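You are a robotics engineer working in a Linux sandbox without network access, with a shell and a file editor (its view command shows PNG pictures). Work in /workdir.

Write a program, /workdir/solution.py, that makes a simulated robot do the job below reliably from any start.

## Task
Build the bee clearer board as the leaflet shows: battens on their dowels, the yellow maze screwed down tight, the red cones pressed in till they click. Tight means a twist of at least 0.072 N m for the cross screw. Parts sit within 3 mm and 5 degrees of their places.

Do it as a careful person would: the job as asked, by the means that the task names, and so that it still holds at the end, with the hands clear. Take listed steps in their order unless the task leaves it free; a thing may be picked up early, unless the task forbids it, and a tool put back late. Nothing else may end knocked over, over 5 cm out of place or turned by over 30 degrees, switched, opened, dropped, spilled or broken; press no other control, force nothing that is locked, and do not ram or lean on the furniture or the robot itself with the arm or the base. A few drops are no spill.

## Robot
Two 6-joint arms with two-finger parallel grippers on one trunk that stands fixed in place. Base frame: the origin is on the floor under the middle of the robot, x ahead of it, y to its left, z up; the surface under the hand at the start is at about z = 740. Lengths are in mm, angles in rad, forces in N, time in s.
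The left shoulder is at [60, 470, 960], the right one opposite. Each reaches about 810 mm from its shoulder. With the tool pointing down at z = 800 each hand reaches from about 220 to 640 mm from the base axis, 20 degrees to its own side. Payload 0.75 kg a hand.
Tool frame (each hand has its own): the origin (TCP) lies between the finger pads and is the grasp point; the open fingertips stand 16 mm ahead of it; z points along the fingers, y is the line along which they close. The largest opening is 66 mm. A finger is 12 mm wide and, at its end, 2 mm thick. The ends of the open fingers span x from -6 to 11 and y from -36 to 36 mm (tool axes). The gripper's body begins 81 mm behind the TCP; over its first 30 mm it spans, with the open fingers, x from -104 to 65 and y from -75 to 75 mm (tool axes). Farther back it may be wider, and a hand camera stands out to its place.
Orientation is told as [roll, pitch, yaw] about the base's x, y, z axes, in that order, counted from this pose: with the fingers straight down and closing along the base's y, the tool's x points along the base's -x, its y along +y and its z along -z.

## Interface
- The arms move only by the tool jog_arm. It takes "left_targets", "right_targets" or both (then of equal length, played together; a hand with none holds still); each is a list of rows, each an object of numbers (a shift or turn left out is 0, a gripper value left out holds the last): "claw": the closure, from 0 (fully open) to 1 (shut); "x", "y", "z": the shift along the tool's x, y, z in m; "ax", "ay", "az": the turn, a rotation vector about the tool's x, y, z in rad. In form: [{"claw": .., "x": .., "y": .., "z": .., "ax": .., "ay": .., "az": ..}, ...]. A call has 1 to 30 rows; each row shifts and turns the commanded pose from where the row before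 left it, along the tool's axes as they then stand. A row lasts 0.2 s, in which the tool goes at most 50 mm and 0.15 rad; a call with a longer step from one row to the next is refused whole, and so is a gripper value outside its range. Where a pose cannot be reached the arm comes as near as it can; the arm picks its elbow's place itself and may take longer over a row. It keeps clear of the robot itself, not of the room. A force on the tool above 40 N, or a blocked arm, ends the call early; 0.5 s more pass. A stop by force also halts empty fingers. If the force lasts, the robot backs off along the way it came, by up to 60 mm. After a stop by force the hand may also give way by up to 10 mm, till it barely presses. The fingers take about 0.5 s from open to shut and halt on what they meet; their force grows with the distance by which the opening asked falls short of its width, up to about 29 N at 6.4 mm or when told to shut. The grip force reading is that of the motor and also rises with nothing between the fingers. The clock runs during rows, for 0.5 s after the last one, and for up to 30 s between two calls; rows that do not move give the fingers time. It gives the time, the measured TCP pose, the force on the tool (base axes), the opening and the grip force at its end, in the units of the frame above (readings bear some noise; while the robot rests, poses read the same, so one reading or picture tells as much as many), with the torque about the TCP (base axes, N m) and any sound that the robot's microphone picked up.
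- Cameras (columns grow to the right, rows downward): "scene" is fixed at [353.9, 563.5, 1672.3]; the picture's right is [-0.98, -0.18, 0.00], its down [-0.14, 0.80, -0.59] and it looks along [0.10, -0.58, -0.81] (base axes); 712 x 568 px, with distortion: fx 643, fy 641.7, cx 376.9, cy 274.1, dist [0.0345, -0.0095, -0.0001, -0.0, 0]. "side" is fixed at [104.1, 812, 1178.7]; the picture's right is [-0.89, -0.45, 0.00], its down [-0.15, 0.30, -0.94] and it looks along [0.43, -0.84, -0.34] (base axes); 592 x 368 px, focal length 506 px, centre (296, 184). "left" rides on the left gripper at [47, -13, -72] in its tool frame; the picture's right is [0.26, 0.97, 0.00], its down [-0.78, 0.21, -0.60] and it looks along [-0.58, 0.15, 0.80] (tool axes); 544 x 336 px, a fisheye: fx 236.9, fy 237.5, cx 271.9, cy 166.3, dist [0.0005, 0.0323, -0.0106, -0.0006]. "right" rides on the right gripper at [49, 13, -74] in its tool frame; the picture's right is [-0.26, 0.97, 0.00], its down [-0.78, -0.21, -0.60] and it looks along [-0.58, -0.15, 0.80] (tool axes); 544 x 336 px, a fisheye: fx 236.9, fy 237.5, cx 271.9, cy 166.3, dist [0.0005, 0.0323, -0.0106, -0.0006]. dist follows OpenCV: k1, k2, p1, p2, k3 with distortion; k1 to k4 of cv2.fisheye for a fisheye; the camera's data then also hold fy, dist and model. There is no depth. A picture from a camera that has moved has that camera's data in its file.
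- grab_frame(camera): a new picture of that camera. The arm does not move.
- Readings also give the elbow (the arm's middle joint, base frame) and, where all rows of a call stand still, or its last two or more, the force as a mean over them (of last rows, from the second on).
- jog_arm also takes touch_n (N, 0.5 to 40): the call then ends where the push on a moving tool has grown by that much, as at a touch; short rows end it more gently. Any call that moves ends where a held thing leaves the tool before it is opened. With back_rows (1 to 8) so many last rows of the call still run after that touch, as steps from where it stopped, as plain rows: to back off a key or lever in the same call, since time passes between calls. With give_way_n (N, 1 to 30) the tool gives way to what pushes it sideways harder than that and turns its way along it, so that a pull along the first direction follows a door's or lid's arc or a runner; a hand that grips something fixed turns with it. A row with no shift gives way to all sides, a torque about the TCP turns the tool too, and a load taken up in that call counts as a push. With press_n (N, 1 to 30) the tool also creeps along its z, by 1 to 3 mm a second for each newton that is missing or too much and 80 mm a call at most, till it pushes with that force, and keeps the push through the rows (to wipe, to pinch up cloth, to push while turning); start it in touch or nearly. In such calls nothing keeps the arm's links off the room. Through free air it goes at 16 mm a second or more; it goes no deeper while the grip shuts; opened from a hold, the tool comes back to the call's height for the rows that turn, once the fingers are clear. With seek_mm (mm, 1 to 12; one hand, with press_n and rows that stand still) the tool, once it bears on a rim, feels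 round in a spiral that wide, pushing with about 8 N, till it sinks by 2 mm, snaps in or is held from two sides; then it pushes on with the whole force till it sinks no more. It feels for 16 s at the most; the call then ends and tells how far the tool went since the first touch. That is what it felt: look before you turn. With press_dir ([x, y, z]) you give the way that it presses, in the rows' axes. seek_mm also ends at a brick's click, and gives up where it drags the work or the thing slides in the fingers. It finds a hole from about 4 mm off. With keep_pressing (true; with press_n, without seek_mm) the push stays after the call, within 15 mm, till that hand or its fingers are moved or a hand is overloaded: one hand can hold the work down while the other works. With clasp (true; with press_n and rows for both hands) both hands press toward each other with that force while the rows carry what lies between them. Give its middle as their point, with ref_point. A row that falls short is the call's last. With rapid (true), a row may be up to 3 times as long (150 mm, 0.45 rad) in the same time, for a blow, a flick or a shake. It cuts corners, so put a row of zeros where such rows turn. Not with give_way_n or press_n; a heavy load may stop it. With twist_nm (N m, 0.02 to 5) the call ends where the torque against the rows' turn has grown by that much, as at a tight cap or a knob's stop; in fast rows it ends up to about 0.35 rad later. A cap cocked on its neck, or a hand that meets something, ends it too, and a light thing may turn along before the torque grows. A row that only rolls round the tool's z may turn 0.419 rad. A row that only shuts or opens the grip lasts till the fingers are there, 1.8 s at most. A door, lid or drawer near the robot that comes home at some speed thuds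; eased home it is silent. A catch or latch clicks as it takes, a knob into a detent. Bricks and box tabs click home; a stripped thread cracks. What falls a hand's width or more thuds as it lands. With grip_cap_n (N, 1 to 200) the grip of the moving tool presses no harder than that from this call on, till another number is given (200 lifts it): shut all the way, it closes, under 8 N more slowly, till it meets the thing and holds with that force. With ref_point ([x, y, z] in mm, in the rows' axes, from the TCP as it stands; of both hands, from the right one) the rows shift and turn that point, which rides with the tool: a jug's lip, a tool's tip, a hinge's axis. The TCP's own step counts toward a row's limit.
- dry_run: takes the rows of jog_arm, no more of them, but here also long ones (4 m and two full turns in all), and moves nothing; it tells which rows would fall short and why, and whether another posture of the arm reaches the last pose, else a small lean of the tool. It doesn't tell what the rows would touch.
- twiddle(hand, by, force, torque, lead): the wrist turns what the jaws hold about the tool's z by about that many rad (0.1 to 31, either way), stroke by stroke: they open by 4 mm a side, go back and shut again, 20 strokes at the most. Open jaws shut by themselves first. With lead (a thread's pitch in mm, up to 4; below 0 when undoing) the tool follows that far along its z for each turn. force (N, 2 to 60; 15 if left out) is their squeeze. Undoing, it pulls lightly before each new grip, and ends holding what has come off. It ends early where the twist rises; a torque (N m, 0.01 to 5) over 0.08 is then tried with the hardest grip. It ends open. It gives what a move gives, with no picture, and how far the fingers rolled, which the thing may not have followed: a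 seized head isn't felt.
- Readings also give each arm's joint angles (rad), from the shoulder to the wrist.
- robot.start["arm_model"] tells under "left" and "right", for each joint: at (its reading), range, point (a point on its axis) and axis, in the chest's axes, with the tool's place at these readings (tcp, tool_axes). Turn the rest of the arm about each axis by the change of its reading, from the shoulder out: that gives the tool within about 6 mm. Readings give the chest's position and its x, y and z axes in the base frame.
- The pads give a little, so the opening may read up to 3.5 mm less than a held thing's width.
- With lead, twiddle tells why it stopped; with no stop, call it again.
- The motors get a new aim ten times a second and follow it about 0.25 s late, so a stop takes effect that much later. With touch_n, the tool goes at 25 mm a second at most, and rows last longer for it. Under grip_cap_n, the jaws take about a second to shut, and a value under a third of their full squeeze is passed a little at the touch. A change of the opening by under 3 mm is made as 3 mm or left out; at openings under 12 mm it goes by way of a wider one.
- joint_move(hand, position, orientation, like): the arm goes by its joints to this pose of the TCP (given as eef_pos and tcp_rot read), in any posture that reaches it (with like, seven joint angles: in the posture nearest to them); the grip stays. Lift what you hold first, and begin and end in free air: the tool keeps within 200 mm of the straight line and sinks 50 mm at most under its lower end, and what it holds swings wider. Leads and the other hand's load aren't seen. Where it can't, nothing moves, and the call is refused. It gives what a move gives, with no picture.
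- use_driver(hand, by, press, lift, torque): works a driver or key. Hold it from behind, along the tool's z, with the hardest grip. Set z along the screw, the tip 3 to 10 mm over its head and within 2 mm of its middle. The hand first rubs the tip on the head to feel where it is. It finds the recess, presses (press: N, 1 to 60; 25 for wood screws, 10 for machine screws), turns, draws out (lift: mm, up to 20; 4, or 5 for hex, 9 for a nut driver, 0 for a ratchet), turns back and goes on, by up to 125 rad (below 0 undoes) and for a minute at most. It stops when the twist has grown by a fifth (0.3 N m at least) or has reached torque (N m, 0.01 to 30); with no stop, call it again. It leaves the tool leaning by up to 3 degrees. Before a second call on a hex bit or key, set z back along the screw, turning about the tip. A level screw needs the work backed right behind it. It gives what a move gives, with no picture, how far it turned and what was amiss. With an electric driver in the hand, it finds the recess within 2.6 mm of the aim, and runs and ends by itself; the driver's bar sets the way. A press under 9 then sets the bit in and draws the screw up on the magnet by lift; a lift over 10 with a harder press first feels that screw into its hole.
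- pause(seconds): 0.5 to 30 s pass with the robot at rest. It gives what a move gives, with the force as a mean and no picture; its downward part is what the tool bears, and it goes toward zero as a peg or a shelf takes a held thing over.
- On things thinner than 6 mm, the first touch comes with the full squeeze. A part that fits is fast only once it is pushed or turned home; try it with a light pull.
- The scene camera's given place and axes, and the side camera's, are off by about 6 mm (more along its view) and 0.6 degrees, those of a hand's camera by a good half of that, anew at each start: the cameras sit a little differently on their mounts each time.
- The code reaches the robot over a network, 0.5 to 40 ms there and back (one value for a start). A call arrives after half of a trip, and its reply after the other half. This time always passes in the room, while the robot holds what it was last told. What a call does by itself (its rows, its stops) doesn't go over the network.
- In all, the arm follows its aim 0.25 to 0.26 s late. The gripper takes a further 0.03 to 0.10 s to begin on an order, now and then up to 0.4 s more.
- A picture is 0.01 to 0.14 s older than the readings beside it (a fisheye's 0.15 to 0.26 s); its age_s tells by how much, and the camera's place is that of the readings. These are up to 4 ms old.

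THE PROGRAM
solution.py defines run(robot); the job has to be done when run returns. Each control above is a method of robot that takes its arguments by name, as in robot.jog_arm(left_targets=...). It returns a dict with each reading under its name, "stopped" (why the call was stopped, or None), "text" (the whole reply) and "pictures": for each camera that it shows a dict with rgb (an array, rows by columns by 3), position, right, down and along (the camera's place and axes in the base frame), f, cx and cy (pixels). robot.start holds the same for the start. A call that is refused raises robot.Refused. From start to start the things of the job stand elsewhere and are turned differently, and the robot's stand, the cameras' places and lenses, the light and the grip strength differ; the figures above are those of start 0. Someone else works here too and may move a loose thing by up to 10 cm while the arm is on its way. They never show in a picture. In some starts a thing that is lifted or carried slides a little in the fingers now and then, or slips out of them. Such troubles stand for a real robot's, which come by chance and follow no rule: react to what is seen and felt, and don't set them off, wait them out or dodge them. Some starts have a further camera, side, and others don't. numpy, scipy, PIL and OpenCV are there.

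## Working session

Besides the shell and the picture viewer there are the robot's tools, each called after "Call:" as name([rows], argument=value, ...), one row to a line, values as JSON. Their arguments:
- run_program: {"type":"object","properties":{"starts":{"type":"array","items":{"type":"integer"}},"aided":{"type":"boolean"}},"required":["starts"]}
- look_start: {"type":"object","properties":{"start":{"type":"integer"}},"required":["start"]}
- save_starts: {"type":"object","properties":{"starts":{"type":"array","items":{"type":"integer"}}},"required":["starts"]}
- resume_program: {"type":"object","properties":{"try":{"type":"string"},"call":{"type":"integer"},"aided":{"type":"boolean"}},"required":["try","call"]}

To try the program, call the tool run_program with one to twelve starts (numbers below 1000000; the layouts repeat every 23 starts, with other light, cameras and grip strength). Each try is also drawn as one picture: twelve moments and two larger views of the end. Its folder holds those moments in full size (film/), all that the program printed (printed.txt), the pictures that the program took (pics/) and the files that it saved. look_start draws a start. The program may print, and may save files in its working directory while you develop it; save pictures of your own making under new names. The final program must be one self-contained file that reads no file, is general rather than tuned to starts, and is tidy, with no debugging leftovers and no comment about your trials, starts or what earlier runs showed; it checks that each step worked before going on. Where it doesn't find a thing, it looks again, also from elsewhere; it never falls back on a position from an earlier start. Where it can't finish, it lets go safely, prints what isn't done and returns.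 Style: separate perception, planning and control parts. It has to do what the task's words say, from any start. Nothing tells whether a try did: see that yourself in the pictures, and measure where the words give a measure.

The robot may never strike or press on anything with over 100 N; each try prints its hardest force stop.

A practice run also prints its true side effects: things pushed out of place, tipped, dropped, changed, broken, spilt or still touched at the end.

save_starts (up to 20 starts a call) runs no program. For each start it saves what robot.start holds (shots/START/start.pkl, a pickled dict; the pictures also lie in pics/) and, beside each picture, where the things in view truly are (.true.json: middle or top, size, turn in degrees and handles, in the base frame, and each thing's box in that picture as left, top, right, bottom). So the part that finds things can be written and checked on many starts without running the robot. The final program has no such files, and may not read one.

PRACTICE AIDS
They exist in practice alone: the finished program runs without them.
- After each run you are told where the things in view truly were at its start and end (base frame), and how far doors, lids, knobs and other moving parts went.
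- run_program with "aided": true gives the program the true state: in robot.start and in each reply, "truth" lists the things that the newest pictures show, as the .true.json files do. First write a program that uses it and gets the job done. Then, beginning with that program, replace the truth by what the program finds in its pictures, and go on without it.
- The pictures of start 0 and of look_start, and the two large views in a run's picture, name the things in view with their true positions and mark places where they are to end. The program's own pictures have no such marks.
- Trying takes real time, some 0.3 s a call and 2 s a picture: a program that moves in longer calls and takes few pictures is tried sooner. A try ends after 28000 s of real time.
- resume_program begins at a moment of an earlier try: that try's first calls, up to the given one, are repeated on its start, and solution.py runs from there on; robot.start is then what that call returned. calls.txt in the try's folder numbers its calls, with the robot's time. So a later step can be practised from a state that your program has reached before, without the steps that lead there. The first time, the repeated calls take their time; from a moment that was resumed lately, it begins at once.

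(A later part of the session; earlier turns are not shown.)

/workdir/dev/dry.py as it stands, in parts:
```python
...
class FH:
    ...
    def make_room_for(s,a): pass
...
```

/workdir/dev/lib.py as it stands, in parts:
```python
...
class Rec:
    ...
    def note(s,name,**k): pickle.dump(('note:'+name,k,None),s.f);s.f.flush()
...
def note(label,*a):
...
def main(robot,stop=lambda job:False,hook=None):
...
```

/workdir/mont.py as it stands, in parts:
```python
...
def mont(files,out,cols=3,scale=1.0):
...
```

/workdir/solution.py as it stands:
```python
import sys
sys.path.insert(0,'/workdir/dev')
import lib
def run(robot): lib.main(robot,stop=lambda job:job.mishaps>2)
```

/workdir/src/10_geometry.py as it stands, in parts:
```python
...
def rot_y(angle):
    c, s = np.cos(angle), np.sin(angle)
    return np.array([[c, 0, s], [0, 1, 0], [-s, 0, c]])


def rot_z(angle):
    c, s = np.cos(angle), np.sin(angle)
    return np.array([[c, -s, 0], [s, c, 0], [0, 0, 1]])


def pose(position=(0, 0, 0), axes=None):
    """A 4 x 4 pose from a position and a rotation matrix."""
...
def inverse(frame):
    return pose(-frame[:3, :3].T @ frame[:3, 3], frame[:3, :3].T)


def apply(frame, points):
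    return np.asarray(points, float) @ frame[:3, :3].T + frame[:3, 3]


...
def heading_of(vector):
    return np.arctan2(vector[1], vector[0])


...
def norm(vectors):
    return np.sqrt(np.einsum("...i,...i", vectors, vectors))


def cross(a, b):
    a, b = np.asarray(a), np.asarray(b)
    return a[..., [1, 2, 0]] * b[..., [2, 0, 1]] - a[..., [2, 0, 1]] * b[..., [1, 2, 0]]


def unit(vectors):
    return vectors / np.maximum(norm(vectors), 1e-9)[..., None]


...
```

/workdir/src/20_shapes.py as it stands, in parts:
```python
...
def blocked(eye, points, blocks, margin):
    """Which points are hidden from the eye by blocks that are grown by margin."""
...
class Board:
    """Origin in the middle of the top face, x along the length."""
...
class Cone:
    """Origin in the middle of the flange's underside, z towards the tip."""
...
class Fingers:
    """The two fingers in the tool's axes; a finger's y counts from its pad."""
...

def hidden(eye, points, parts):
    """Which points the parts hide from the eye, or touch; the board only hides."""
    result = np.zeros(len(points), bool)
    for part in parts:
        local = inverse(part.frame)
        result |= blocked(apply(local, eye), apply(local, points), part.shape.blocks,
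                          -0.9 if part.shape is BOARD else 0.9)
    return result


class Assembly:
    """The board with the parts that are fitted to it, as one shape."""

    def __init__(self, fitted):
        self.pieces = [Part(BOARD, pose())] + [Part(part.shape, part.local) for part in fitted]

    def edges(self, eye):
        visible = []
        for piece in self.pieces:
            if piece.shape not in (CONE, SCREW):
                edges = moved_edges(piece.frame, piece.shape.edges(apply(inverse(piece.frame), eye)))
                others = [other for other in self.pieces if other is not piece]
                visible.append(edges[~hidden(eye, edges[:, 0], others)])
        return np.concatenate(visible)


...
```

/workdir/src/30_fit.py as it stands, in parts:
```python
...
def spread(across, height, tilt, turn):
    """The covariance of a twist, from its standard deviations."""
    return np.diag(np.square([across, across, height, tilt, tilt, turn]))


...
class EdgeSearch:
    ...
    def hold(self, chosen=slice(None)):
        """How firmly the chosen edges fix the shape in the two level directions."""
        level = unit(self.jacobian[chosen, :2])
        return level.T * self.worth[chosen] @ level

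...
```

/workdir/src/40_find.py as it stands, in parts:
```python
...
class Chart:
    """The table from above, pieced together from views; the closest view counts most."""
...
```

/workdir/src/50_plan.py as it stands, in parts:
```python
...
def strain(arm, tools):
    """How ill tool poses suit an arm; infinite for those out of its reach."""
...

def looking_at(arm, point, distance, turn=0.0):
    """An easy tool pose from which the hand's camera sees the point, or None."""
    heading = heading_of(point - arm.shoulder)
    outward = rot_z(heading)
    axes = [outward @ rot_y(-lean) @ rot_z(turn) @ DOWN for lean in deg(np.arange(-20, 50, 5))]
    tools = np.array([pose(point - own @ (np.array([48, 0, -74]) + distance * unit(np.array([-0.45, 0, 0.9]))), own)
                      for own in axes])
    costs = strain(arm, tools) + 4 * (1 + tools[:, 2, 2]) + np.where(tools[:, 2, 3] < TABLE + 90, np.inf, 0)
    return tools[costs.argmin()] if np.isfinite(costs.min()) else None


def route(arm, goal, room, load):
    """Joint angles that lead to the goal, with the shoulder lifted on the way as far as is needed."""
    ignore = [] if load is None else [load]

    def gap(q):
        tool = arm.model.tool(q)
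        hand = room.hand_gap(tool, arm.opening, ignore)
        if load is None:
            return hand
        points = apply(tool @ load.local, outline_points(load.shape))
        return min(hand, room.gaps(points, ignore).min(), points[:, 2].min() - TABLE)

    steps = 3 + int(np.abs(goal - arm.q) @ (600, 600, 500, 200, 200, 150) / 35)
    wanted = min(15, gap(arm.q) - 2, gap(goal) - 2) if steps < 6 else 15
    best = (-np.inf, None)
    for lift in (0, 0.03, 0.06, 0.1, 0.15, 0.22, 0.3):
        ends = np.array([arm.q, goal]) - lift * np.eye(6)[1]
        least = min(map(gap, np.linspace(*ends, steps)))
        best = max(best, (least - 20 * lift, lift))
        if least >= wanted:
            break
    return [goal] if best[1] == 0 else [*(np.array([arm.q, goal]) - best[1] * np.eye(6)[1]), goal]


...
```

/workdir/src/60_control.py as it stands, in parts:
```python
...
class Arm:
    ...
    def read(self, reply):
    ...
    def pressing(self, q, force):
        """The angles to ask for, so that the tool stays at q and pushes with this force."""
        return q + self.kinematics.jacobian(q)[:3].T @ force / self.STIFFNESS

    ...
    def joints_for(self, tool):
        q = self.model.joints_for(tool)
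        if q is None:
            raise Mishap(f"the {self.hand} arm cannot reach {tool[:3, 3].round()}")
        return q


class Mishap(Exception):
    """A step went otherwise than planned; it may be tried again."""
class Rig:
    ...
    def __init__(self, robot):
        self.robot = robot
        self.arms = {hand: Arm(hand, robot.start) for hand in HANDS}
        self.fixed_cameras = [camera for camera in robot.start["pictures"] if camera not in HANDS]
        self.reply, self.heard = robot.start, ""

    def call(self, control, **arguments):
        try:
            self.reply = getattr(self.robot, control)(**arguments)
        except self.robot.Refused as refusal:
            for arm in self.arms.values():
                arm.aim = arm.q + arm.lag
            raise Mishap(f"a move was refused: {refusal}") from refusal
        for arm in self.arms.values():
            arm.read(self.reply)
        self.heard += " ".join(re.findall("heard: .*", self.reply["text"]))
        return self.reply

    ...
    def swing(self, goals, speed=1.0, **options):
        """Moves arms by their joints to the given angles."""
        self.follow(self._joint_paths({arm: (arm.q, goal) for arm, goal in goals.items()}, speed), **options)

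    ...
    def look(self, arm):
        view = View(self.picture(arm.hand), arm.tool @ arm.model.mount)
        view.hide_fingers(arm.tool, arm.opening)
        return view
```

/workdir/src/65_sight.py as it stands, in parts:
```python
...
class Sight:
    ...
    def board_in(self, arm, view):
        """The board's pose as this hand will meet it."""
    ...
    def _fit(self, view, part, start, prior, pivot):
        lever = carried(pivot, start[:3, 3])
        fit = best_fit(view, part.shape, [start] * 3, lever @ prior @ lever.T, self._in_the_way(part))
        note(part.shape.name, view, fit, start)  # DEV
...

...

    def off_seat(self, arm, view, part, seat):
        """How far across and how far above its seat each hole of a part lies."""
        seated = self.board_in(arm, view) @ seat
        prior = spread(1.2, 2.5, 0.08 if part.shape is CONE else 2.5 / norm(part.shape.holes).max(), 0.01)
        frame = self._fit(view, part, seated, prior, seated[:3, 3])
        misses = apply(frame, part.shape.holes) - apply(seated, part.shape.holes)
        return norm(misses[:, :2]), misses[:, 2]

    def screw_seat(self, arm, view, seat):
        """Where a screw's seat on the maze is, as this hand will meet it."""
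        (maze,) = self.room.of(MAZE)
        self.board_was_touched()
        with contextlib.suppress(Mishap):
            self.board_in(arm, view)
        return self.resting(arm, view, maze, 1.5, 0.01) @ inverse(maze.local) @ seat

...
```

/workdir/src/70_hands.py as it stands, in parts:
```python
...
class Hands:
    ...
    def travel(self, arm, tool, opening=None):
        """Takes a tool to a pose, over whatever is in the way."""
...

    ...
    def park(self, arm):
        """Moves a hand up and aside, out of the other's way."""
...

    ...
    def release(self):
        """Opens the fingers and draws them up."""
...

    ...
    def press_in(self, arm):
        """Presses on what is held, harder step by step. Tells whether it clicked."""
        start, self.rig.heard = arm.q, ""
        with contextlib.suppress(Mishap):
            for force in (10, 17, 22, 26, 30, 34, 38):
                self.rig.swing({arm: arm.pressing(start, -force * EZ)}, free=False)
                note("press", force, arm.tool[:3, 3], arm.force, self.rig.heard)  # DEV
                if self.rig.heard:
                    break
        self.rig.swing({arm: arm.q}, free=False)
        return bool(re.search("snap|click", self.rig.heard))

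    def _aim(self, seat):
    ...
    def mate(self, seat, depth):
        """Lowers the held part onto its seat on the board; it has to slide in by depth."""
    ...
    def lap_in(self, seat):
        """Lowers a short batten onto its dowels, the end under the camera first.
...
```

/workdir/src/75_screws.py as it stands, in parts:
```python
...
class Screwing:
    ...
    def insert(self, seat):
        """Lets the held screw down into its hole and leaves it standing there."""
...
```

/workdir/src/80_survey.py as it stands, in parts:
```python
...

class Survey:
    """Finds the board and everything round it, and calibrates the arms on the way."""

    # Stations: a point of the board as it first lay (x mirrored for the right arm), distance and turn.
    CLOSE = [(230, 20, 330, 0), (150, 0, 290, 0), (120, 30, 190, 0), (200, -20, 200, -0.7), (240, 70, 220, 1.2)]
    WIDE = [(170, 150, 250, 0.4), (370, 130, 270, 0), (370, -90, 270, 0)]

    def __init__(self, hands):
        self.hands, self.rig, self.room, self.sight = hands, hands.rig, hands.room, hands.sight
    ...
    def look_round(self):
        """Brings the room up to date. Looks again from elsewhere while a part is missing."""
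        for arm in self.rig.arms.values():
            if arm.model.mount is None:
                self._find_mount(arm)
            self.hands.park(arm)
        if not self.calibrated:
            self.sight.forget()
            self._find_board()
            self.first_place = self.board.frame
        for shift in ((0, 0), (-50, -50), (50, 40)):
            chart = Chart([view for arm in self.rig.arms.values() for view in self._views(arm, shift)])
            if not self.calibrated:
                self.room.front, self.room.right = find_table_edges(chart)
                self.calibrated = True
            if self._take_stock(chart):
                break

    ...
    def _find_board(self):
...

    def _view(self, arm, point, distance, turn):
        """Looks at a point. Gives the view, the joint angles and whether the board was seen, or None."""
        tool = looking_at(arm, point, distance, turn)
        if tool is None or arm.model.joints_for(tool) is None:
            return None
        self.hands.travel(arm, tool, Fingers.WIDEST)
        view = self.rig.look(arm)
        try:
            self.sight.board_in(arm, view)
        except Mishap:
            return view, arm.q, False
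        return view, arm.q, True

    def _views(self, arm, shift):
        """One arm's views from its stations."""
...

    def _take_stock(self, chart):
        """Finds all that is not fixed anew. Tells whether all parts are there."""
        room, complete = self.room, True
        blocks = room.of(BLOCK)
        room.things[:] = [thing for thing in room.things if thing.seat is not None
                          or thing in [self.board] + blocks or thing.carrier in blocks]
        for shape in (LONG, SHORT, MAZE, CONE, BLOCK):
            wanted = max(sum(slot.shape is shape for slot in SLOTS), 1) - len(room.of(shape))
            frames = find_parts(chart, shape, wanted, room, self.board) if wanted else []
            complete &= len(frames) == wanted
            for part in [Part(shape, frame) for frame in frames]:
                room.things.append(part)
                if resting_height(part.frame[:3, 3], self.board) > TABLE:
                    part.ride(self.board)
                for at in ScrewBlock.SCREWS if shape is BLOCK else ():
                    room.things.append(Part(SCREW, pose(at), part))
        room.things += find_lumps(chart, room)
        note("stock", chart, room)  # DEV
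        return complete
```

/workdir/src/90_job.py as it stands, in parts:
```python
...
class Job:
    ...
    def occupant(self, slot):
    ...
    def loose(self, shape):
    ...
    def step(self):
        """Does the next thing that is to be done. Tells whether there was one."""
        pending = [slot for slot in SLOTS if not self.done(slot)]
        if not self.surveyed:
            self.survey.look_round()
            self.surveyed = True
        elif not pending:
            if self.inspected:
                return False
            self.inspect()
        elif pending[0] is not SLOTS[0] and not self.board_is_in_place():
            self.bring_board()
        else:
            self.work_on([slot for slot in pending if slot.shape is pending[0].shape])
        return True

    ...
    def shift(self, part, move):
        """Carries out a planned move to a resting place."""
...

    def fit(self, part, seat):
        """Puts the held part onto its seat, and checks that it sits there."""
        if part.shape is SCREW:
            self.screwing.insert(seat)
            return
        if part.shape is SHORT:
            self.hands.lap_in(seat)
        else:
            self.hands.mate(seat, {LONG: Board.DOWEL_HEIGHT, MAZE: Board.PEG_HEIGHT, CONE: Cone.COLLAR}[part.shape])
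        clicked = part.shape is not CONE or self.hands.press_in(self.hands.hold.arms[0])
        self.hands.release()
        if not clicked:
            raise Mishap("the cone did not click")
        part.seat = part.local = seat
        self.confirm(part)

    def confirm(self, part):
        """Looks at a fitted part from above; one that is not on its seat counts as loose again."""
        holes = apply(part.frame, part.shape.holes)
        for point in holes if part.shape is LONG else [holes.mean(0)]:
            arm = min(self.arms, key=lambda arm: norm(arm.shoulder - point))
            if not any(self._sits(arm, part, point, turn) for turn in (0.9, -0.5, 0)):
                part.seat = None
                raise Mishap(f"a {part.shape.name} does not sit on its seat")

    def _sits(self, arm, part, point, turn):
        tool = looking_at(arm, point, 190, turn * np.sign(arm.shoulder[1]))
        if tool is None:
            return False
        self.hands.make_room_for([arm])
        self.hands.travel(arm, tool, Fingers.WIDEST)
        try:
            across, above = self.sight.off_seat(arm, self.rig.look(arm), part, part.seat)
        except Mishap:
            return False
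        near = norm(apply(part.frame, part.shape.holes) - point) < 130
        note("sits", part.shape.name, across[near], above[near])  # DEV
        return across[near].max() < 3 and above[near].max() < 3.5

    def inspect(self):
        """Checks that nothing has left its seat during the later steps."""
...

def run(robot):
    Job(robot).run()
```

Call:
run_program(starts=[0])

```text
start 0: the program ran to its end; ended at 290 s after 164 calls; force stops 0; side effects: none; picture: runs/035_start0/film.png
truly, at the start (base frame, mm): clearer board middle [553.0, -135.0, 753.0], turned -91.0 degrees; long batten middle [347.0, -143.0, 749.0], turned -86.0 degrees; short batten middle [579.0, 189.0, 749.0], turned -12.0 degrees; long batten middle [403.0, -122.0, 749.0], turned -91.0 degrees; short batten middle [654.0, 297.0, 749.0], turned -173.0 degrees; escape maze middle [557.0, -446.0, 745.0], turned -1.0 degrees; escape cone middle [334.0, 197.0, 752.0], turned 156.0 degrees; escape cone middle [451.0, 293.0, 752.0], turned 133.0 degrees; escape cone middle [408.0, -451.0, 752.0], turned -42.0 degrees; escape cone middle [350.0, -530.0, 752.0], turned -74.0 degrees; stubby screwdriver middle [524.0, -548.0, 756.0], turned 31.0 degrees
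truly, at the end (base frame, mm): clearer board middle [552.0, -134.0, 753.0], turned -91.0 degrees; long batten middle [347.0, -143.0, 749.0], turned -86.0 degrees; short batten middle [579.0, 189.0, 749.0], turned -12.0 degrees; long batten middle [457.0, -132.0, 758.0], turned -91.0 degrees; short batten middle [654.0, 297.0, 749.0], turned -173.0 degrees; escape maze middle [557.0, -446.0, 745.0], turned -1.0 degrees; escape cone middle [334.0, 197.0, 752.0], turned 156.0 degrees; escape cone middle [451.0, 293.0, 752.0], turned 133.0 degrees; escape cone middle [408.0, -451.0, 752.0], turned -42.0 degrees; escape cone middle [350.0, -530.0, 752.0], turned -74.0 degrees; stubby screwdriver middle [524.0, -548.0, 756.0], turned 31.0 degrees; scrap tray middle [545.0, 450.0, 751.0], turned -90.0 degrees; leaflet middle [831.0, -39.0, 873.0], turned -95.0 degrees
Mishap: a long batten does not sit on its seat.
Mishap: the long batten is not seen where it was.
Mishap: a long batten does not sit on its seat.
stopped
```

```bash
cd /workdir && cut -c1-260 runs/035_start0/log.txt | grep -v "^\[[0-9]*\] \(travel\|find \)" | head -90
```

```text
[0] CK t=0 cpu=1 wall=0
[3] mount (51.7 -15.2 -81.6) 0.98 (51.7 -15.2 -81.8) 0.98
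[6] mount (47.0 11.2 -74.5) 0.97 (47.0 11.2 -74.5) 0.88
[9] board #2 1.00 114 w0.99 (-0.0 -0.0 -0.2 0.2 0.2 -0.1)
[11] board #3 1.00 165 w0.99 (0.1 0.1 -0.0 0.0 -0.0 0.3)
[13] board #4 1.00 188 w0.99 (0.1 0.1 -0.0 -0.0 -0.1 0.4)
[15] board #5 1.00 197 w0.99 (0.0 -0.0 0.1 -0.3 0.5 0.0)
[17] board #6 1.00 132 w0.99 (-0.0 -0.0 0.1 -0.6 0.1 0.1)
[19] board #7 1.00 131 w0.98 (-0.1 0.0 0.3 0.3 -1.4 -0.2)
[21] board #8 1.00 51 w0.98 (-0.2 -0.2 0.1 -0.2 0.2 -0.3)
[23] board #9 1.00 67 w0.97 (0.1 -0.1 0.2 -0.4 0.0 0.1)
[26] board #10 0.97 141 w0.96 (0.1 0.6 0.4 0.8 -0.4 -0.2)
[28] board #11 0.99 188 w0.96 (0.0 0.1 -0.0 0.4 -0.5 0.1)
[30] board #12 0.99 202 w0.98 (0.0 0.1 0.1 0.3 -0.7 -0.0)
[32] board #13 1.00 166 w0.99 (-0.1 0.1 0.0 0.1 1.1 -0.1)
[34] board #14 0.92 204 w0.86 (0.0 -0.1 -0.0 -0.4 -0.0 -0.3)
[36] board #15 0.99 182 w0.98 (0.1 -0.0 -0.1 -0.2 -0.6 -0.2)
[38] board #16 1.00 36 w0.94 (-0.2 0.1 -0.1 -0.2 0.1 0.4)
[40] board #17 1.00 65 w0.98 (-0.0 0.6 0.9 1.9 -0.2 0.1)
[41] stock #18 299.00 -613.00 board (554.3 -138.3) long  (410.1 -124.1) long  (355.4 -139.7) short (660.1 300.4) short (585.8 192.4) maze (556.2 -449.7) cone (346.9 -514.4) cone (388.7 -452.0) cone (345.3 179.9) cone (460.9 278.1) screw (666.2 -484.4) screw (6
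[41] CK t=58 cpu=22 wall=61
[41] WORK near long batten (410.1 -124.1 739.6)
[41] two left 0.00
[41] two right 0.28
[44] long batten #19 1.00 157 w0.97 (-6.0 -1.4 0.5 -2.7 -0.9 -7.9)
[45] long batten #20 1.00 145 w0.96 (-6.9 1.2 3.0 6.0 2.2 -4.0)
[49] reached (0.2 -0.6 0.1 -3.0 -3.0 0.7) (-0.1 -0.5 -0.5 -3.3 -4.1 -2.7)
[50] shut 19.10 19.10 29.00 29.20
[55] long batten #21 0.97 97 w0.96 (-0.2 -0.2 -0.1 1.1 -12.1 -1.4)
[55] board #22 1.00 155 w0.99 (0.2 -0.1 0.5 -0.5 -1.0 0.1)
[56] long batten #23 0.97 132 w0.96 (-0.2 -0.5 -0.7 -1.3 -12.7 1.9)
[56] board #24 0.94 109 w0.92 (-0.1 0.2 -0.1 -0.5 -0.1 0.4)
[58] long batten #25 0.98 98 w0.97 (-0.5 0.1 -0.1 1.4 -1.8 -2.0)
[58] board #26 0.99 144 w0.96 (0.1 -0.0 -0.0 0.1 0.5 0.4)
[59] long batten #27 0.96 129 w0.95 (0.1 -0.0 -1.0 -4.3 -4.7 -0.3)
[59] board #28 0.97 119 w0.96 (-0.0 0.1 0.1 -0.4 0.1 -0.1)
[61] over (-0.0 0.3 -19.9) (0.2 0.3 -20.7)
[62] down (0.7 0.1 -10.3) (0.4 -0.1 -10.7) (-4.7 3.5 1.8) (-2.3 0.1 1.6)
[63] home (0.7 0.0 0.0) (0.2 0.1 -0.2) (0.7 -1.7 6.5) (-3.0 0.1 6.0)
[68] board #29 0.66 114 w0.54 (-0.0 0.0 -0.2 0.3 0.1 -0.0)
[68] long batten #30 0.96 118 w0.72 (-5.6 -3.2 8.9 22.5 9.7 10.4)
[68] sits long batten (8.8) (14.5)
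[70] board #31 0.96 229 w0.90 (-0.4 0.2 0.6 1.0 -0.6 -0.9)
[70] long batten #32 0.98 102 w0.78 (-0.9 0.7 2.5 6.4 4.0 0.5)
[70] sits long batten (1.3) (4.0)
[72] board #33 0.87 142 w0.83 (0.2 -0.1 0.1 0.1 -0.6 -0.0)
[72] long batten #34 0.92 50 w0.82 (-1.9 3.4 5.0 20.9 5.3 16.2)
[72] sits long batten (6.9) (10.2)
[72] MISHAP a long batten does not sit on its seat
[74] CK t=124 cpu=25 wall=107
[77] board #35 1.00 81 w0.99 (0.1 -0.0 0.1 -0.1 -0.4 0.1)
[79] board #36 1.00 101 w0.99 (0.1 -0.0 0.1 -0.3 0.0 0.4)
[81] board #37 1.00 98 w0.99 (0.1 0.4 0.1 0.7 -0.5 0.4)
[83] board #38 1.00 48 w0.98 (-0.2 -0.2 0.2 -0.5 0.1 -0.4)
[85] board #39 1.00 64 w0.97 (-0.1 -0.0 0.1 -0.2 0.4 -0.2)
[88] board #40 1.00 78 w0.99 (0.4 -0.4 -0.0 -0.7 -0.7 -0.7)
[90] board #41 0.97 100 w0.94 (0.1 -0.1 -0.1 -0.5 -0.2 0.0)
[92] board #42 0.90 106 w0.87 (0.1 0.2 0.6 1.8 -0.3 -0.2)
[94] board #43 1.00 10 w0.81 (0.2 -0.5 -0.3 -0.6 0.1 -0.4)
[94] board #44 1.00 10 w0.81 (-1.0 -0.8 -0.0 -0.0 0.0 3.9)
[96] board #45 1.00 65 w0.98 (0.0 0.0 0.1 0.2 -0.1 0.0)
[97] stock #46 299.00 -613.00 board (554.4 -139.9) screw (666.2 -484.4) screw (666.3 -462.4) screw (666.1 -506.4) long  (348.8 -145.7) long  (451.1 -135.8) short (657.8 291.0) short (581.6 184.7) maze (556.4 -450.9) cone (348.6 -514.6) cone (390.0 -452.0) cone
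[97] CK t=158 cpu=41 wall=146
[97] WORK near long batten (451.1 -135.8 758.6)
[97] two left 0.00
[97] two right 0.00
[100] long batten #47 0.97 152 w0.75 (7.2 0.5 -7.0 15.1 -13.6 7.9)
[101] long batten #48 0.56 91 w0.55 (5.8 -2.4 -3.3 -8.9 -7.4 5.6)
[101] long batten #49 0.56 91 w0.55 (5.7 -2.3 -3.3 -8.5 -7.3 5.7)
[101] MISHAP the long batten is not seen where it was
[104] CK t=186 cpu=42 wall=160
[108] board #50 1.00 83 w0.99 (0.1 0.0 0.1 0.1 -0.4 0.1)
[110] board #51 0.98 102 w0.96 (0.9 -0.5 1.3 -1.9 -3.7 0.1)
[112] board #52 0.98 98 w0.95 (0.1 0.3 -0.0 0.3 0.1 0.6)
[114] board #53 0.97 47 w0.93 (-0.3 0.1 -0.7 0.9 0.8 -0.3)
[116] board #54 1.00 64 w0.97 (-0.4 0.0 0.2 -0.4 0.5 -0.5)
[119] board #55 0.93 78 w0.91 (0.2 -0.2 0.2 -0.4 -0.7 -0.4)
[121] board #56 0.95 99 w0.90 (-0.1 0.1 0.0 0.3 0.1 -0.1)
[123] board #57 0.95 115 w0.94 (-0.2 0.2 -0.1 1.0 0.8 0.1)
[125] board #58 1.00 11 w0.85 (0.0 -0.1 -0.1 -0.1 0.1 -0.1)
[125] board #59 1.00 11 w0.85 (-0.1 -0.1 0.0 0.0 0.0 -0.1)
[127] board #60 1.00 65 w0.98 (0.0 0.0 0.1 0.2 -0.1 0.0)
[128] stock #61 299.00 -613.00 board (554.3 -139.4) screw (666.2 -484.4) screw (666.3 -462.4) screw (666.1 -506.4) long  (348.9 -145.2) long  (456.2 -136.5) short (657.6 291.5) short (582.5 184.3) maze (556.2 -450.2) cone (348.6 -514.5) cone (390.1 -451.8) con
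[128] CK t=224 cpu=58 wall=202
[128] WORK near long batten (456.2 -136.5 756.8)
[128] two left 0.00
[128] two right 0.00
[131] long batten #62 0.99 153 w0.91 (1.4 -0.1 -4.6 10.8 -7.0 -1.6)
[132] long batten #63 0.91 144 w0.77 (2.2 -0.7 -5.4 1.2 -20.2 3.6)
[139] reached (2.0 -1.3 1.7 -8.3 -7.4 3.1) (-0.2 0.5 1.1 3.4 1.4 3.0)
```

```bash
cd /workdir && cat > dev/m.sh <<'E'
#!/bin/bash
# m.sh run cols scale k1 k2 ... : montage of noted pictures
r=$1;c=$2;s=$3;shift 3;f=""
for k in "$@"; do f="$f $(ls /workdir/runs/$r*/v/$(printf %03d $k)*.jpg | head -1)"; done
python /workdir/mont.py a.png $c $s $f
E
chmod +x dev/m.sh; cat mont.py; dev/m.sh 035 2 1.3 29 30 32 34; ls v | head
```

```text
import sys,cv2,numpy as np
def mont(files,out,cols=3,scale=1.0):
    ims=[cv2.imread(f) if isinstance(f,str) else f for f in files]
    ims=[cv2.resize(i,None,fx=scale,fy=scale,interpolation=cv2.INTER_CUBIC if scale>1 else cv2.INTER_AREA) for i in ims]
    h=max(i.shape[0] for i in ims);w=max(i.shape[1] for i in ims)
    rows=(len(ims)+cols-1)//cols
    M=np.zeros((rows*h,cols*w,3),np.uint8)
    for k,i in enumerate(ims):
        M[(k//cols)*h:(k//cols)*h+i.shape[0],(k%cols)*w:(k%cols)*w+i.shape[1]]=i
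        if isinstance(files[k],str): cv2.putText(M,files[k][-28:],((k%cols)*w+3,(k//cols)*h+12),0,0.42,(0,255,255),1)
    cv2.imwrite(out,M)
if __name__=='__main__':
    mont(sys.argv[4:],sys.argv[1],int(sys.argv[2]),float(sys.argv[3]))
a.png
b.png
c.png
```

View /workdir/v/a.png

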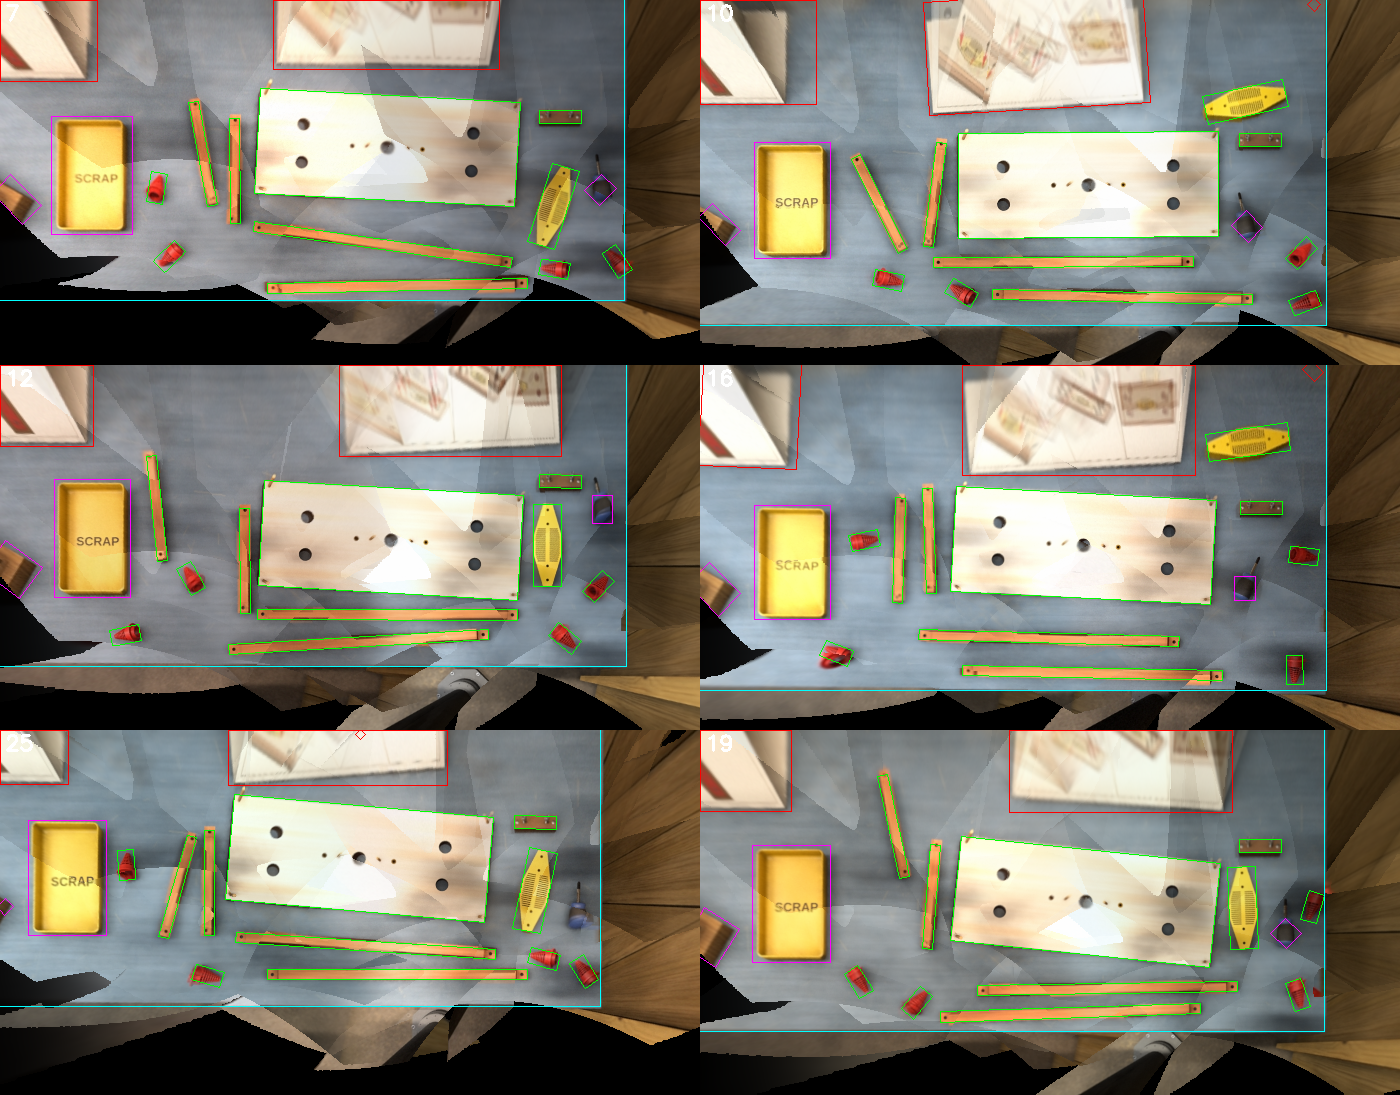

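```bash
cd /workdir && rm -f a.png && sed -i 's#mont.py a.png#mont.py /workdir/v/a.png#' dev/m.sh && dev/m.sh 035 2 1.3 29 30 32 34
```

```text
(no output)
```

View /workdir/v/a.png

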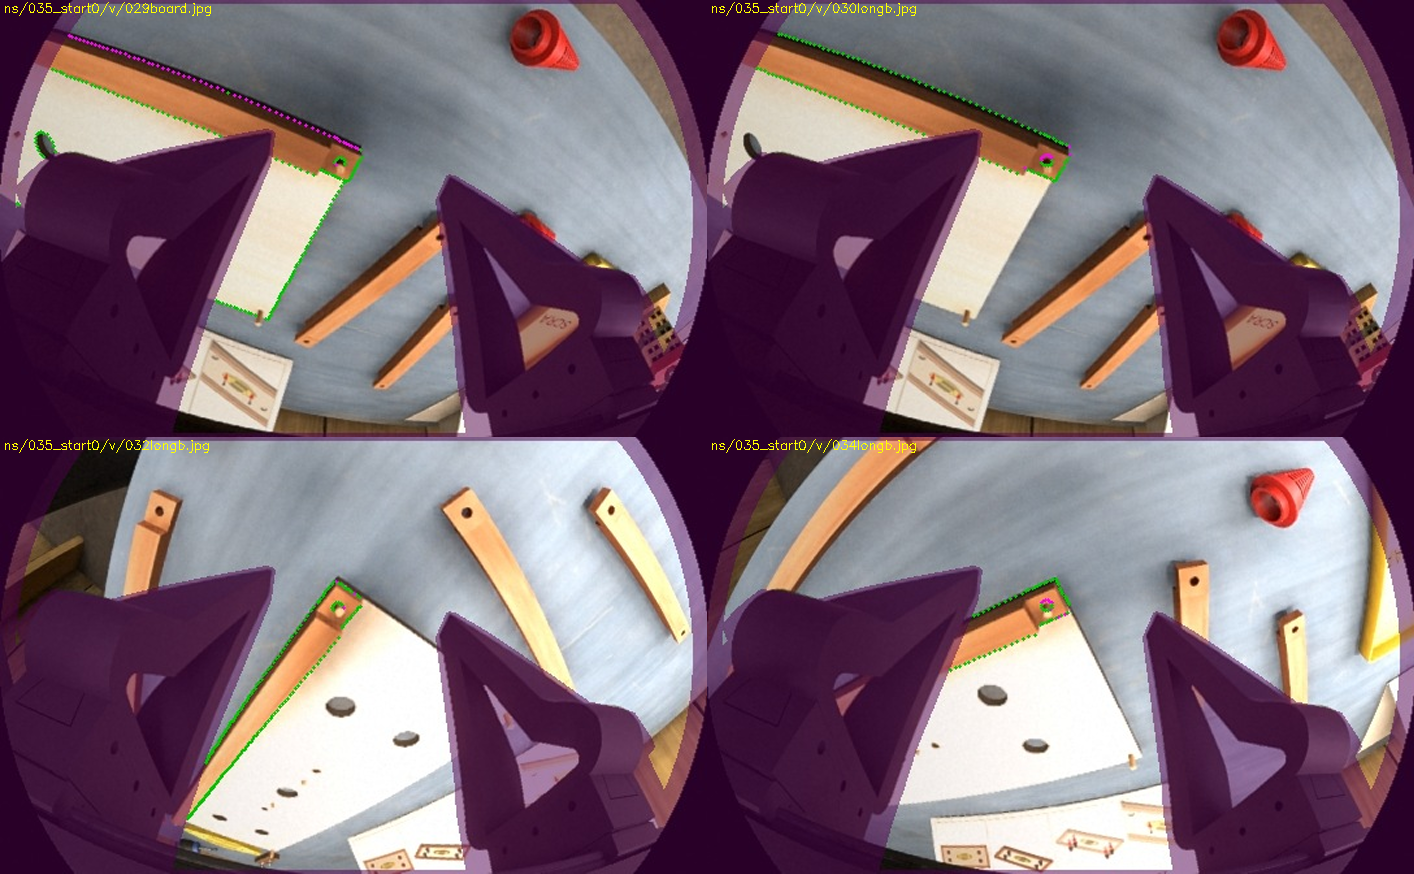

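```bash
cd /workdir && cat > dev/ed.py <<'E'
"""ed(file, old, new): exact, unique replacement in src"""
import glob
def ed(n,old,new):
    p=glob.glob(f'/workdir/src/{n}*.py')[0];s=open(p).read()
    assert s.count(old)==1,(p,s.count(old),old[:70])
    open(p,'w').write(s.replace(old,new))
def between(n,a,b,new):
    """replace from the start of a up to (not including) b"""
    p=glob.glob(f'/workdir/src/{n}*.py')[0];s=open(p).read()
    assert s.count(a)==1,(p,s.count(a),a);i=s.index(a);j=len(s) if b is None else s.index(b,i+1)
    open(p,'w').write(s[:i]+new+s[j:])
E
cd dev && python - <<'E'
from ed import *
between('20','def hidden(','class Assembly','''def hidden(eye, points, parts):
    """Which points the parts hide from the eye, or touch. The board blurs only those on its rim."""
    result = np.zeros(len(points), bool)
    for part in parts:
        to_local = inverse(part.frame)
        local = apply(to_local, points)
        result |= blocked(apply(to_local, eye), local, part.shape.blocks, -0.9 if part.shape is BOARD else 0.9)
        if part.shape is BOARD:
            result |= (np.abs(local[:, 2]) < 4) & (np.abs((np.abs(local[:, :2]) - Board.HALF).max(1)) < 3)
    return result


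''')
between('65','    def off_seat(','    def screw_seat','''    def off_seat(self, arm, view, part, seat):
        """How far each hole of a part seems to lie from its seat, across the line of sight."""
        seated = self.board_in(arm, view) @ seat
        prior = spread(1.2, 2.0, 0.08 if part.shape is CONE else 2.0 / norm(part.shape.holes).max(), 0.01)
        found, wanted = (apply(frame, part.shape.holes)
                         for frame in (self._fit(view, part, seated, prior, seated[:3, 3]), seated))
        return norm(cross(found - wanted, unit(wanted - view.eye)))

''')
between('50','def looking_at(','def route(','''def looking_at(arm, point, distance, turn=0.0, slant=0.0):
    """An easy tool pose from which the hand's camera sees the point, at least so much aslant, or None."""
    outward, sight = rot_z(heading_of(point - arm.shoulder)), unit(np.array([-0.45, 0, 0.9]))
    axes = np.array([outward @ rot_y(-lean) @ rot_z(turn) @ DOWN for lean in deg(np.arange(-20, 50, 5))])
    tools = np.array([pose(point - own @ ((48, 0, -74) + distance * sight), own) for own in axes])
    costs = strain(arm, tools) + 4 * (1 + tools[:, 2, 2])
    costs[(tools[:, 2, 3] < TABLE + 70) | (axes[:, 2] @ sight < -np.cos(slant))] = np.inf
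    return tools[costs.argmin()] if np.isfinite(costs.min()) else None


''')
ed('80','''            chart = Chart([view for arm in self.rig.arms.values() for view in self._views(arm, shift)])
''','''            shots = [shot for arm in self.rig.arms.values() for shot in self._shots(arm, shift)]
            for view, arm, q, _ in shots:
                view.camera = arm.model.tool(q) @ arm.model.mount
            chart = Chart([shot.view for shot in shots])
''')
between('80','    def _view(self','    def _take_stock','''    def _shot(self, arm, point, distance, turn):
        """Looks at a point, if the arm can."""
        tool = looking_at(arm, point, distance, turn)
        if tool is None or arm.model.joints_for(tool) is None:
            return None
        self.hands.travel(arm, tool, Fingers.WIDEST)
        view = self.rig.look(arm)
        try:
            self.sight.board_in(arm, view)
        except Mishap:
            return Shot(view, arm, arm.q, False)
        return Shot(view, arm, arm.q, True)

    def _shots(self, arm, shift):
        """One arm's views from its stations."""
        side = np.sign(arm.shoulder[1])
        stations = [(self.board.frame, self.CLOSE[:1] if self.calibrated else self.CLOSE),
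                    (self.first_place, self.CLOSE[1:2] * self.calibrated + self.WIDE)]
        shots = [self._shot(arm, apply(frame, (side * (x + shift[0]), y + shift[1], 0)), distance, turn)
                 for frame, own in stations for x, y, distance, turn in own]
        shots = [shot for shot in shots if shot is not None]
        self.hands.park(arm)
        if sum(shot.shows_board for shot in shots) < (1 if self.calibrated else 4):
            self._find_board()
            raise Mishap(f"the {arm.hand} hand did not see the board")
        return shots

''')
ed('80','class Survey:','''Shot = collections.namedtuple("Shot", "view arm q shows_board")


class Survey:''')
ed('70','''        start, self.rig.heard = arm.q, ""
        with contextlib.suppress(Mishap):
            for force in (10, 17, 22, 26, 30, 34, 38):
                self.rig.swing({arm: arm.pressing(start, -force * EZ)}, free=False)
                note("press", force, arm.tool[:3, 3], arm.force, self.rig.heard)  # DEV
                if self.rig.heard:
                    break
        self.rig.swing({arm: arm.q}, free=False)
        return bool(re.search("snap|click", self.rig.heard))
''','''        start = arm.q
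        with contextlib.suppress(Mishap):
            for force in (10, 17, 22, 26, 30, 34, 38):
                if self.rig.clicked:
                    break
                self.rig.swing({arm: arm.pressing(start, -force * EZ)}, free=False)
                note("press", force, arm.tool[:3, 3], arm.force, self.rig.clicked)  # DEV
        self.rig.swing({arm: arm.q}, free=False)
        return self.rig.clicked
''')
ed('60','''self.reply, self.heard = robot.start, ""''','''self.reply, self.clicked = robot.start, False''')
ed('60','''        self.heard += " ".join(re.findall("heard: .*", self.reply["text"]))
''','''        self.clicked |= bool(re.search("heard: .*(snap|click)", self.reply["text"]))
        for sound in re.findall("heard: .*", self.reply["text"]): note("HEARD", sound)  # DEV
''')
between('90','    def fit(self','def run(robot)','''    def fit(self, part, seat):
        """Puts the held part onto its seat, and checks that it sits there."""
        if part.shape is SCREW:
            self.screwing.insert(seat)
            return
        self.rig.clicked = False
        if part.shape is SHORT:
            self.hands.lap_in(seat)
        else:
            self.hands.mate(seat, {LONG: Board.DOWEL_HEIGHT, MAZE: Board.PEG_HEIGHT, CONE: Cone.COLLAR}[part.shape])
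        clicked = part.shape is not CONE or self.hands.press_in(self.hands.hold.arms[0])
        self.hands.release()
        if not clicked:
            raise Mishap("the cone did not click")
        if part.shape is CONE:
            part.seat = part.local = seat
        elif not self.sits(part, seat, (0.9, -0.5, 0)):
            raise Mishap(f"the {part.shape.name} does not sit on its seat")

    def sits(self, part, seat, turns):
        """Looks whether a part is on a seat, and notes it as fitted or as loose."""
        holes, found = apply(self.board.frame @ seat, part.shape.holes), part.frame
        part.carrier, part.seat, part.local = self.board, seat, seat
        for point in holes if part.shape is LONG else [holes.mean(0)]:
            if not any(self._seems_to_sit(part, point, turn) for turn in turns):
                part.seat, part.frame = None, found
                return False
        return True

    def _seems_to_sit(self, part, point, turn):
        arm = min(self.arms, key=lambda arm: norm(arm.shoulder - point))
        tool = looking_at(arm, point, 175, turn * np.sign(arm.shoulder[1]), deg(24))
        if tool is None:
            return False
        self.hands.make_room_for([arm])
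        self.hands.travel(arm, tool, Fingers.WIDEST)
        try:
            misses = self.sight.off_seat(arm, self.rig.look(arm), part, part.seat)
        except Mishap:
            return False
        near = norm(apply(part.frame, part.shape.holes) - point) < 130
        note("sits", part.shape.name, misses[near])  # DEV
        return misses[near].max() < 2.0

    def recognise_seated(self):
        """Counts battens and the maze as fitted where they are found on their seats."""
        for slot in SLOTS:
            for part, seat in itertools.product(self.loose(slot.shape), slot.seats):
                points = [np.sort(apply(frame, slot.shape.holes), 0) for frame in (part.frame, self.board.frame @ seat)]
                if (slot.shape in (LONG, SHORT, MAZE) and self.occupant(slot) is None
                        and np.abs(points[0] - points[1])[:, :2].max() < 10):
                    self.sits(part, seat, (0.9, -0.5, 0))

    def inspect(self):
        """Checks, from another side, that nothing has left its seat during the later steps."""
        parts = [self.occupant(slot) for slot in SLOTS if slot.shape is not SCREW]
        for part in sorted(parts, key=lambda part: part.frame[1, 3]):
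            if not self.sits(part, part.seat, (-0.5, 0.9, 0)):
                raise Mishap(f"a {part.shape.name} has left its seat")
        self.inspected = True


''')
ed('90','''            self.surveyed = True
''','''            self.recognise_seated()
            self.surveyed = True
''')
E
cd .. && cat runs/index.txt | cut -c1-10,100- ; ls runs/035_start0/ck
```

```text
57.70_0.14r/runs/035_start0/ck/41.ck
124.30_0.7r/runs/035_start0/ck/74.ck
157.90_0.1ir/runs/035_start0/ck/97.ck
185.50_0.7ir/runs/035_start0/ck/104.ck
223.90_0.1ir/runs/035_start0/ck/128.ck
290.10_0.7r/runs/035_start0/ck/164.ck
0.ck
104.ck
128.ck
164.ck
41.ck
74.ck
97.ck
```

```bash
cd /workdir && sed -i 's/mishaps>2/mishaps>1/' solution.py
```

```text
(no output)
```

Call:
run_program(starts=[0,3,4])

```text
start 0: the program ran to its end; ended at 742 s after 528 calls; force stops 0; side effects: none; picture: runs/036_start0/film.png
truly, at the start (base frame, mm): clearer board middle [553.0, -135.0, 753.0], turned -91.0 degrees; long batten middle [347.0, -143.0, 749.0], turned -86.0 degrees; short batten middle [579.0, 189.0, 749.0], turned -12.0 degrees; long batten middle [403.0, -122.0, 749.0], turned -91.0 degrees; short batten middle [654.0, 297.0, 749.0], turned -173.0 degrees; escape maze middle [557.0, -446.0, 745.0], turned -1.0 degrees; escape cone middle [334.0, 197.0, 752.0], turned 156.0 degrees; escape cone middle [451.0, 293.0, 752.0], turned 133.0 degrees; escape cone middle [408.0, -451.0, 752.0], turned -42.0 degrees; escape cone middle [350.0, -530.0, 752.0], turned -74.0 degrees; stubby screwdriver middle [524.0, -548.0, 756.0], turned 31.0 degrees
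truly, at the end (base frame, mm): clearer board middle [401.0, -113.0, 753.0], turned -90.0 degrees; long batten middle [496.0, -113.0, 758.0], turned -90.0 degrees; short batten middle [400.0, 137.0, 758.0], turned 0.0 degrees; long batten middle [306.0, -114.0, 758.0], turned -90.0 degrees; short batten middle [402.0, -364.0, 758.0], turned 0.0 degrees; escape maze middle [401.0, -113.0, 754.0], turned 90.0 degrees; escape cone middle [334.0, 197.0, 752.0], turned 156.0 degrees; escape cone middle [451.0, 293.0, 752.0], turned 133.0 degrees; escape cone middle [408.0, -451.0, 752.0], turned -42.0 degrees; escape cone middle [350.0, -530.0, 752.0], turned -74.0 degrees; cross screw middle [401.0, -181.0, 762.0], turned -145.0 degrees; scrap tray middle [545.0, 450.0, 751.0], turned -90.0 degrees; stubby screwdriver middle [524.0, -548.0, 756.0], turned 31.0 degrees; leaflet middle [831.0, -39.0, 873.0], turned -95.0 degrees
Mishap: the short batten does not sit on its seat.
Mishap: the screw does not go into its hole.
stopped

start 3: the program ran to its end; ended at 451 s after 271 calls; force stops 0; side effects: none; picture: runs/036_start3/film.png
truly, at the start (base frame, mm): clearer board middle [576.0, -89.0, 753.0], turned -98.0 degrees; long batten middle [343.0, -114.0, 749.0], turned -94.0 degrees; short batten middle [613.0, 277.0, 749.0], turned 179.0 degrees; long batten middle [401.0, -125.0, 749.0], turned -89.0 degrees; short batten middle [548.0, 225.0, 749.0], turned 2.0 degrees; escape maze middle [520.0, -426.0, 745.0], turned -15.0 degrees; escape cone middle [398.0, 328.0, 752.0], turned -56.0 degrees; escape cone middle [398.0, 236.0, 752.0], turned 88.0 degrees; escape cone middle [357.0, -493.0, 752.0], turned -130.0 degrees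; escape cone middle [764.0, -463.0, 752.0], turned -170.0 degrees
truly, at the end (base frame, mm): clearer board middle [399.0, -32.0, 753.0], turned -90.0 degrees; long batten middle [494.0, -32.0, 758.0], turned -90.0 degrees; short batten middle [613.0, 277.0, 749.0], turned 179.0 degrees; long batten middle [304.0, -33.0, 758.0], turned -90.0 degrees; short batten middle [546.0, 327.0, 749.0], turned 16.0 degrees; escape maze middle [520.0, -426.0, 745.0], turned -15.0 degrees; escape cone middle [398.0, 328.0, 752.0], turned -56.0 degrees; escape cone middle [422.0, 273.0, 766.0], turned -109.0 degrees; escape cone middle [357.0, -493.0, 752.0], turned -130.0 degrees; escape cone middle [764.0, -463.0, 752.0], turned -170.0 degrees; scrap tray middle [545.0, 450.0, 751.0], turned -90.0 degrees; stubby screwdriver middle [586.0, -550.0, 756.0], turned 32.0 degrees; wing nut middle [476.0, 635.0, 862.0], turned -30.0 degrees; roof board middle [505.0, 685.0, 845.0], turned -30.0 degrees; nest board middle [505.0, 685.0, 829.0], turned -30.0 degrees; nest board middle [505.0, 685.0, 814.0], turned -30.0 degrees
Mishap: the long batten is not seen where it was.
Mishap: the short batten does not go onto its dowels.
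stopped

start 4: the program ran to its end; ended at 420 s after 282 calls; force stops 0; side effects: none; picture: runs/036_start4/film.png
truly, at the start (base frame, mm): clearer board middle [580.0, -128.0, 753.0], turned -97.0 degrees; long batten middle [339.0, -73.0, 749.0], turned -87.0 degrees; short batten middle [533.0, 211.0, 749.0], turned 16.0 degrees; long batten middle [411.0, -119.0, 749.0], turned -91.0 degrees; short batten middle [342.0, 356.0, 749.0], turned -91.0 degrees; escape maze middle [548.0, -462.0, 745.0], turned -3.0 degrees; escape cone middle [616.0, 329.0, 752.0], turned 141.0 degrees; escape cone middle [491.0, 317.0, 752.0], turned -115.0 degrees; escape cone middle [392.0, -426.0, 752.0], turned 5.0 degrees; escape cone middle [355.0, -545.0, 752.0], turned -149.0 degrees; cross screw middle [667.0, -458.0, 754.0], turned -90.0 degrees; cross screw middle [667.0, -502.0, 754.0], turned -90.0 degrees
truly, at the end (base frame, mm): clearer board middle [408.0, -102.0, 753.0], turned -90.0 degrees; long batten middle [503.0, -103.0, 758.0], turned -90.0 degrees; short batten middle [537.0, 208.0, 749.0], turned 16.0 degrees; long batten middle [313.0, -102.0, 758.0], turned -90.0 degrees; short batten middle [342.0, 356.0, 749.0], turned -91.0 degrees; escape maze middle [548.0, -462.0, 745.0], turned -3.0 degrees; escape cone middle [616.0, 329.0, 752.0], turned 141.0 degrees; escape cone middle [491.0, 317.0, 752.0], turned -115.0 degrees; escape cone middle [392.0, -426.0, 752.0], turned 5.0 degrees; escape cone middle [355.0, -545.0, 752.0], turned -149.0 degrees; cross screw middle [667.0, -458.0, 754.0], turned -90.0 degrees; cross screw middle [667.0, -502.0, 754.0], turned -90.0 degrees; scrap tray middle [545.0,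 450.0, 751.0], turned -90.0 degrees; stubby screwdriver middle [565.0, -542.0, 756.0], turned -19.0 degrees; wing nut middle [476.0, 635.0, 862.0], turned -30.0 degrees
Mishap: the short batten does not go onto its dowels.
Mishap: the short batten does not go onto its dowels.
stopped
```

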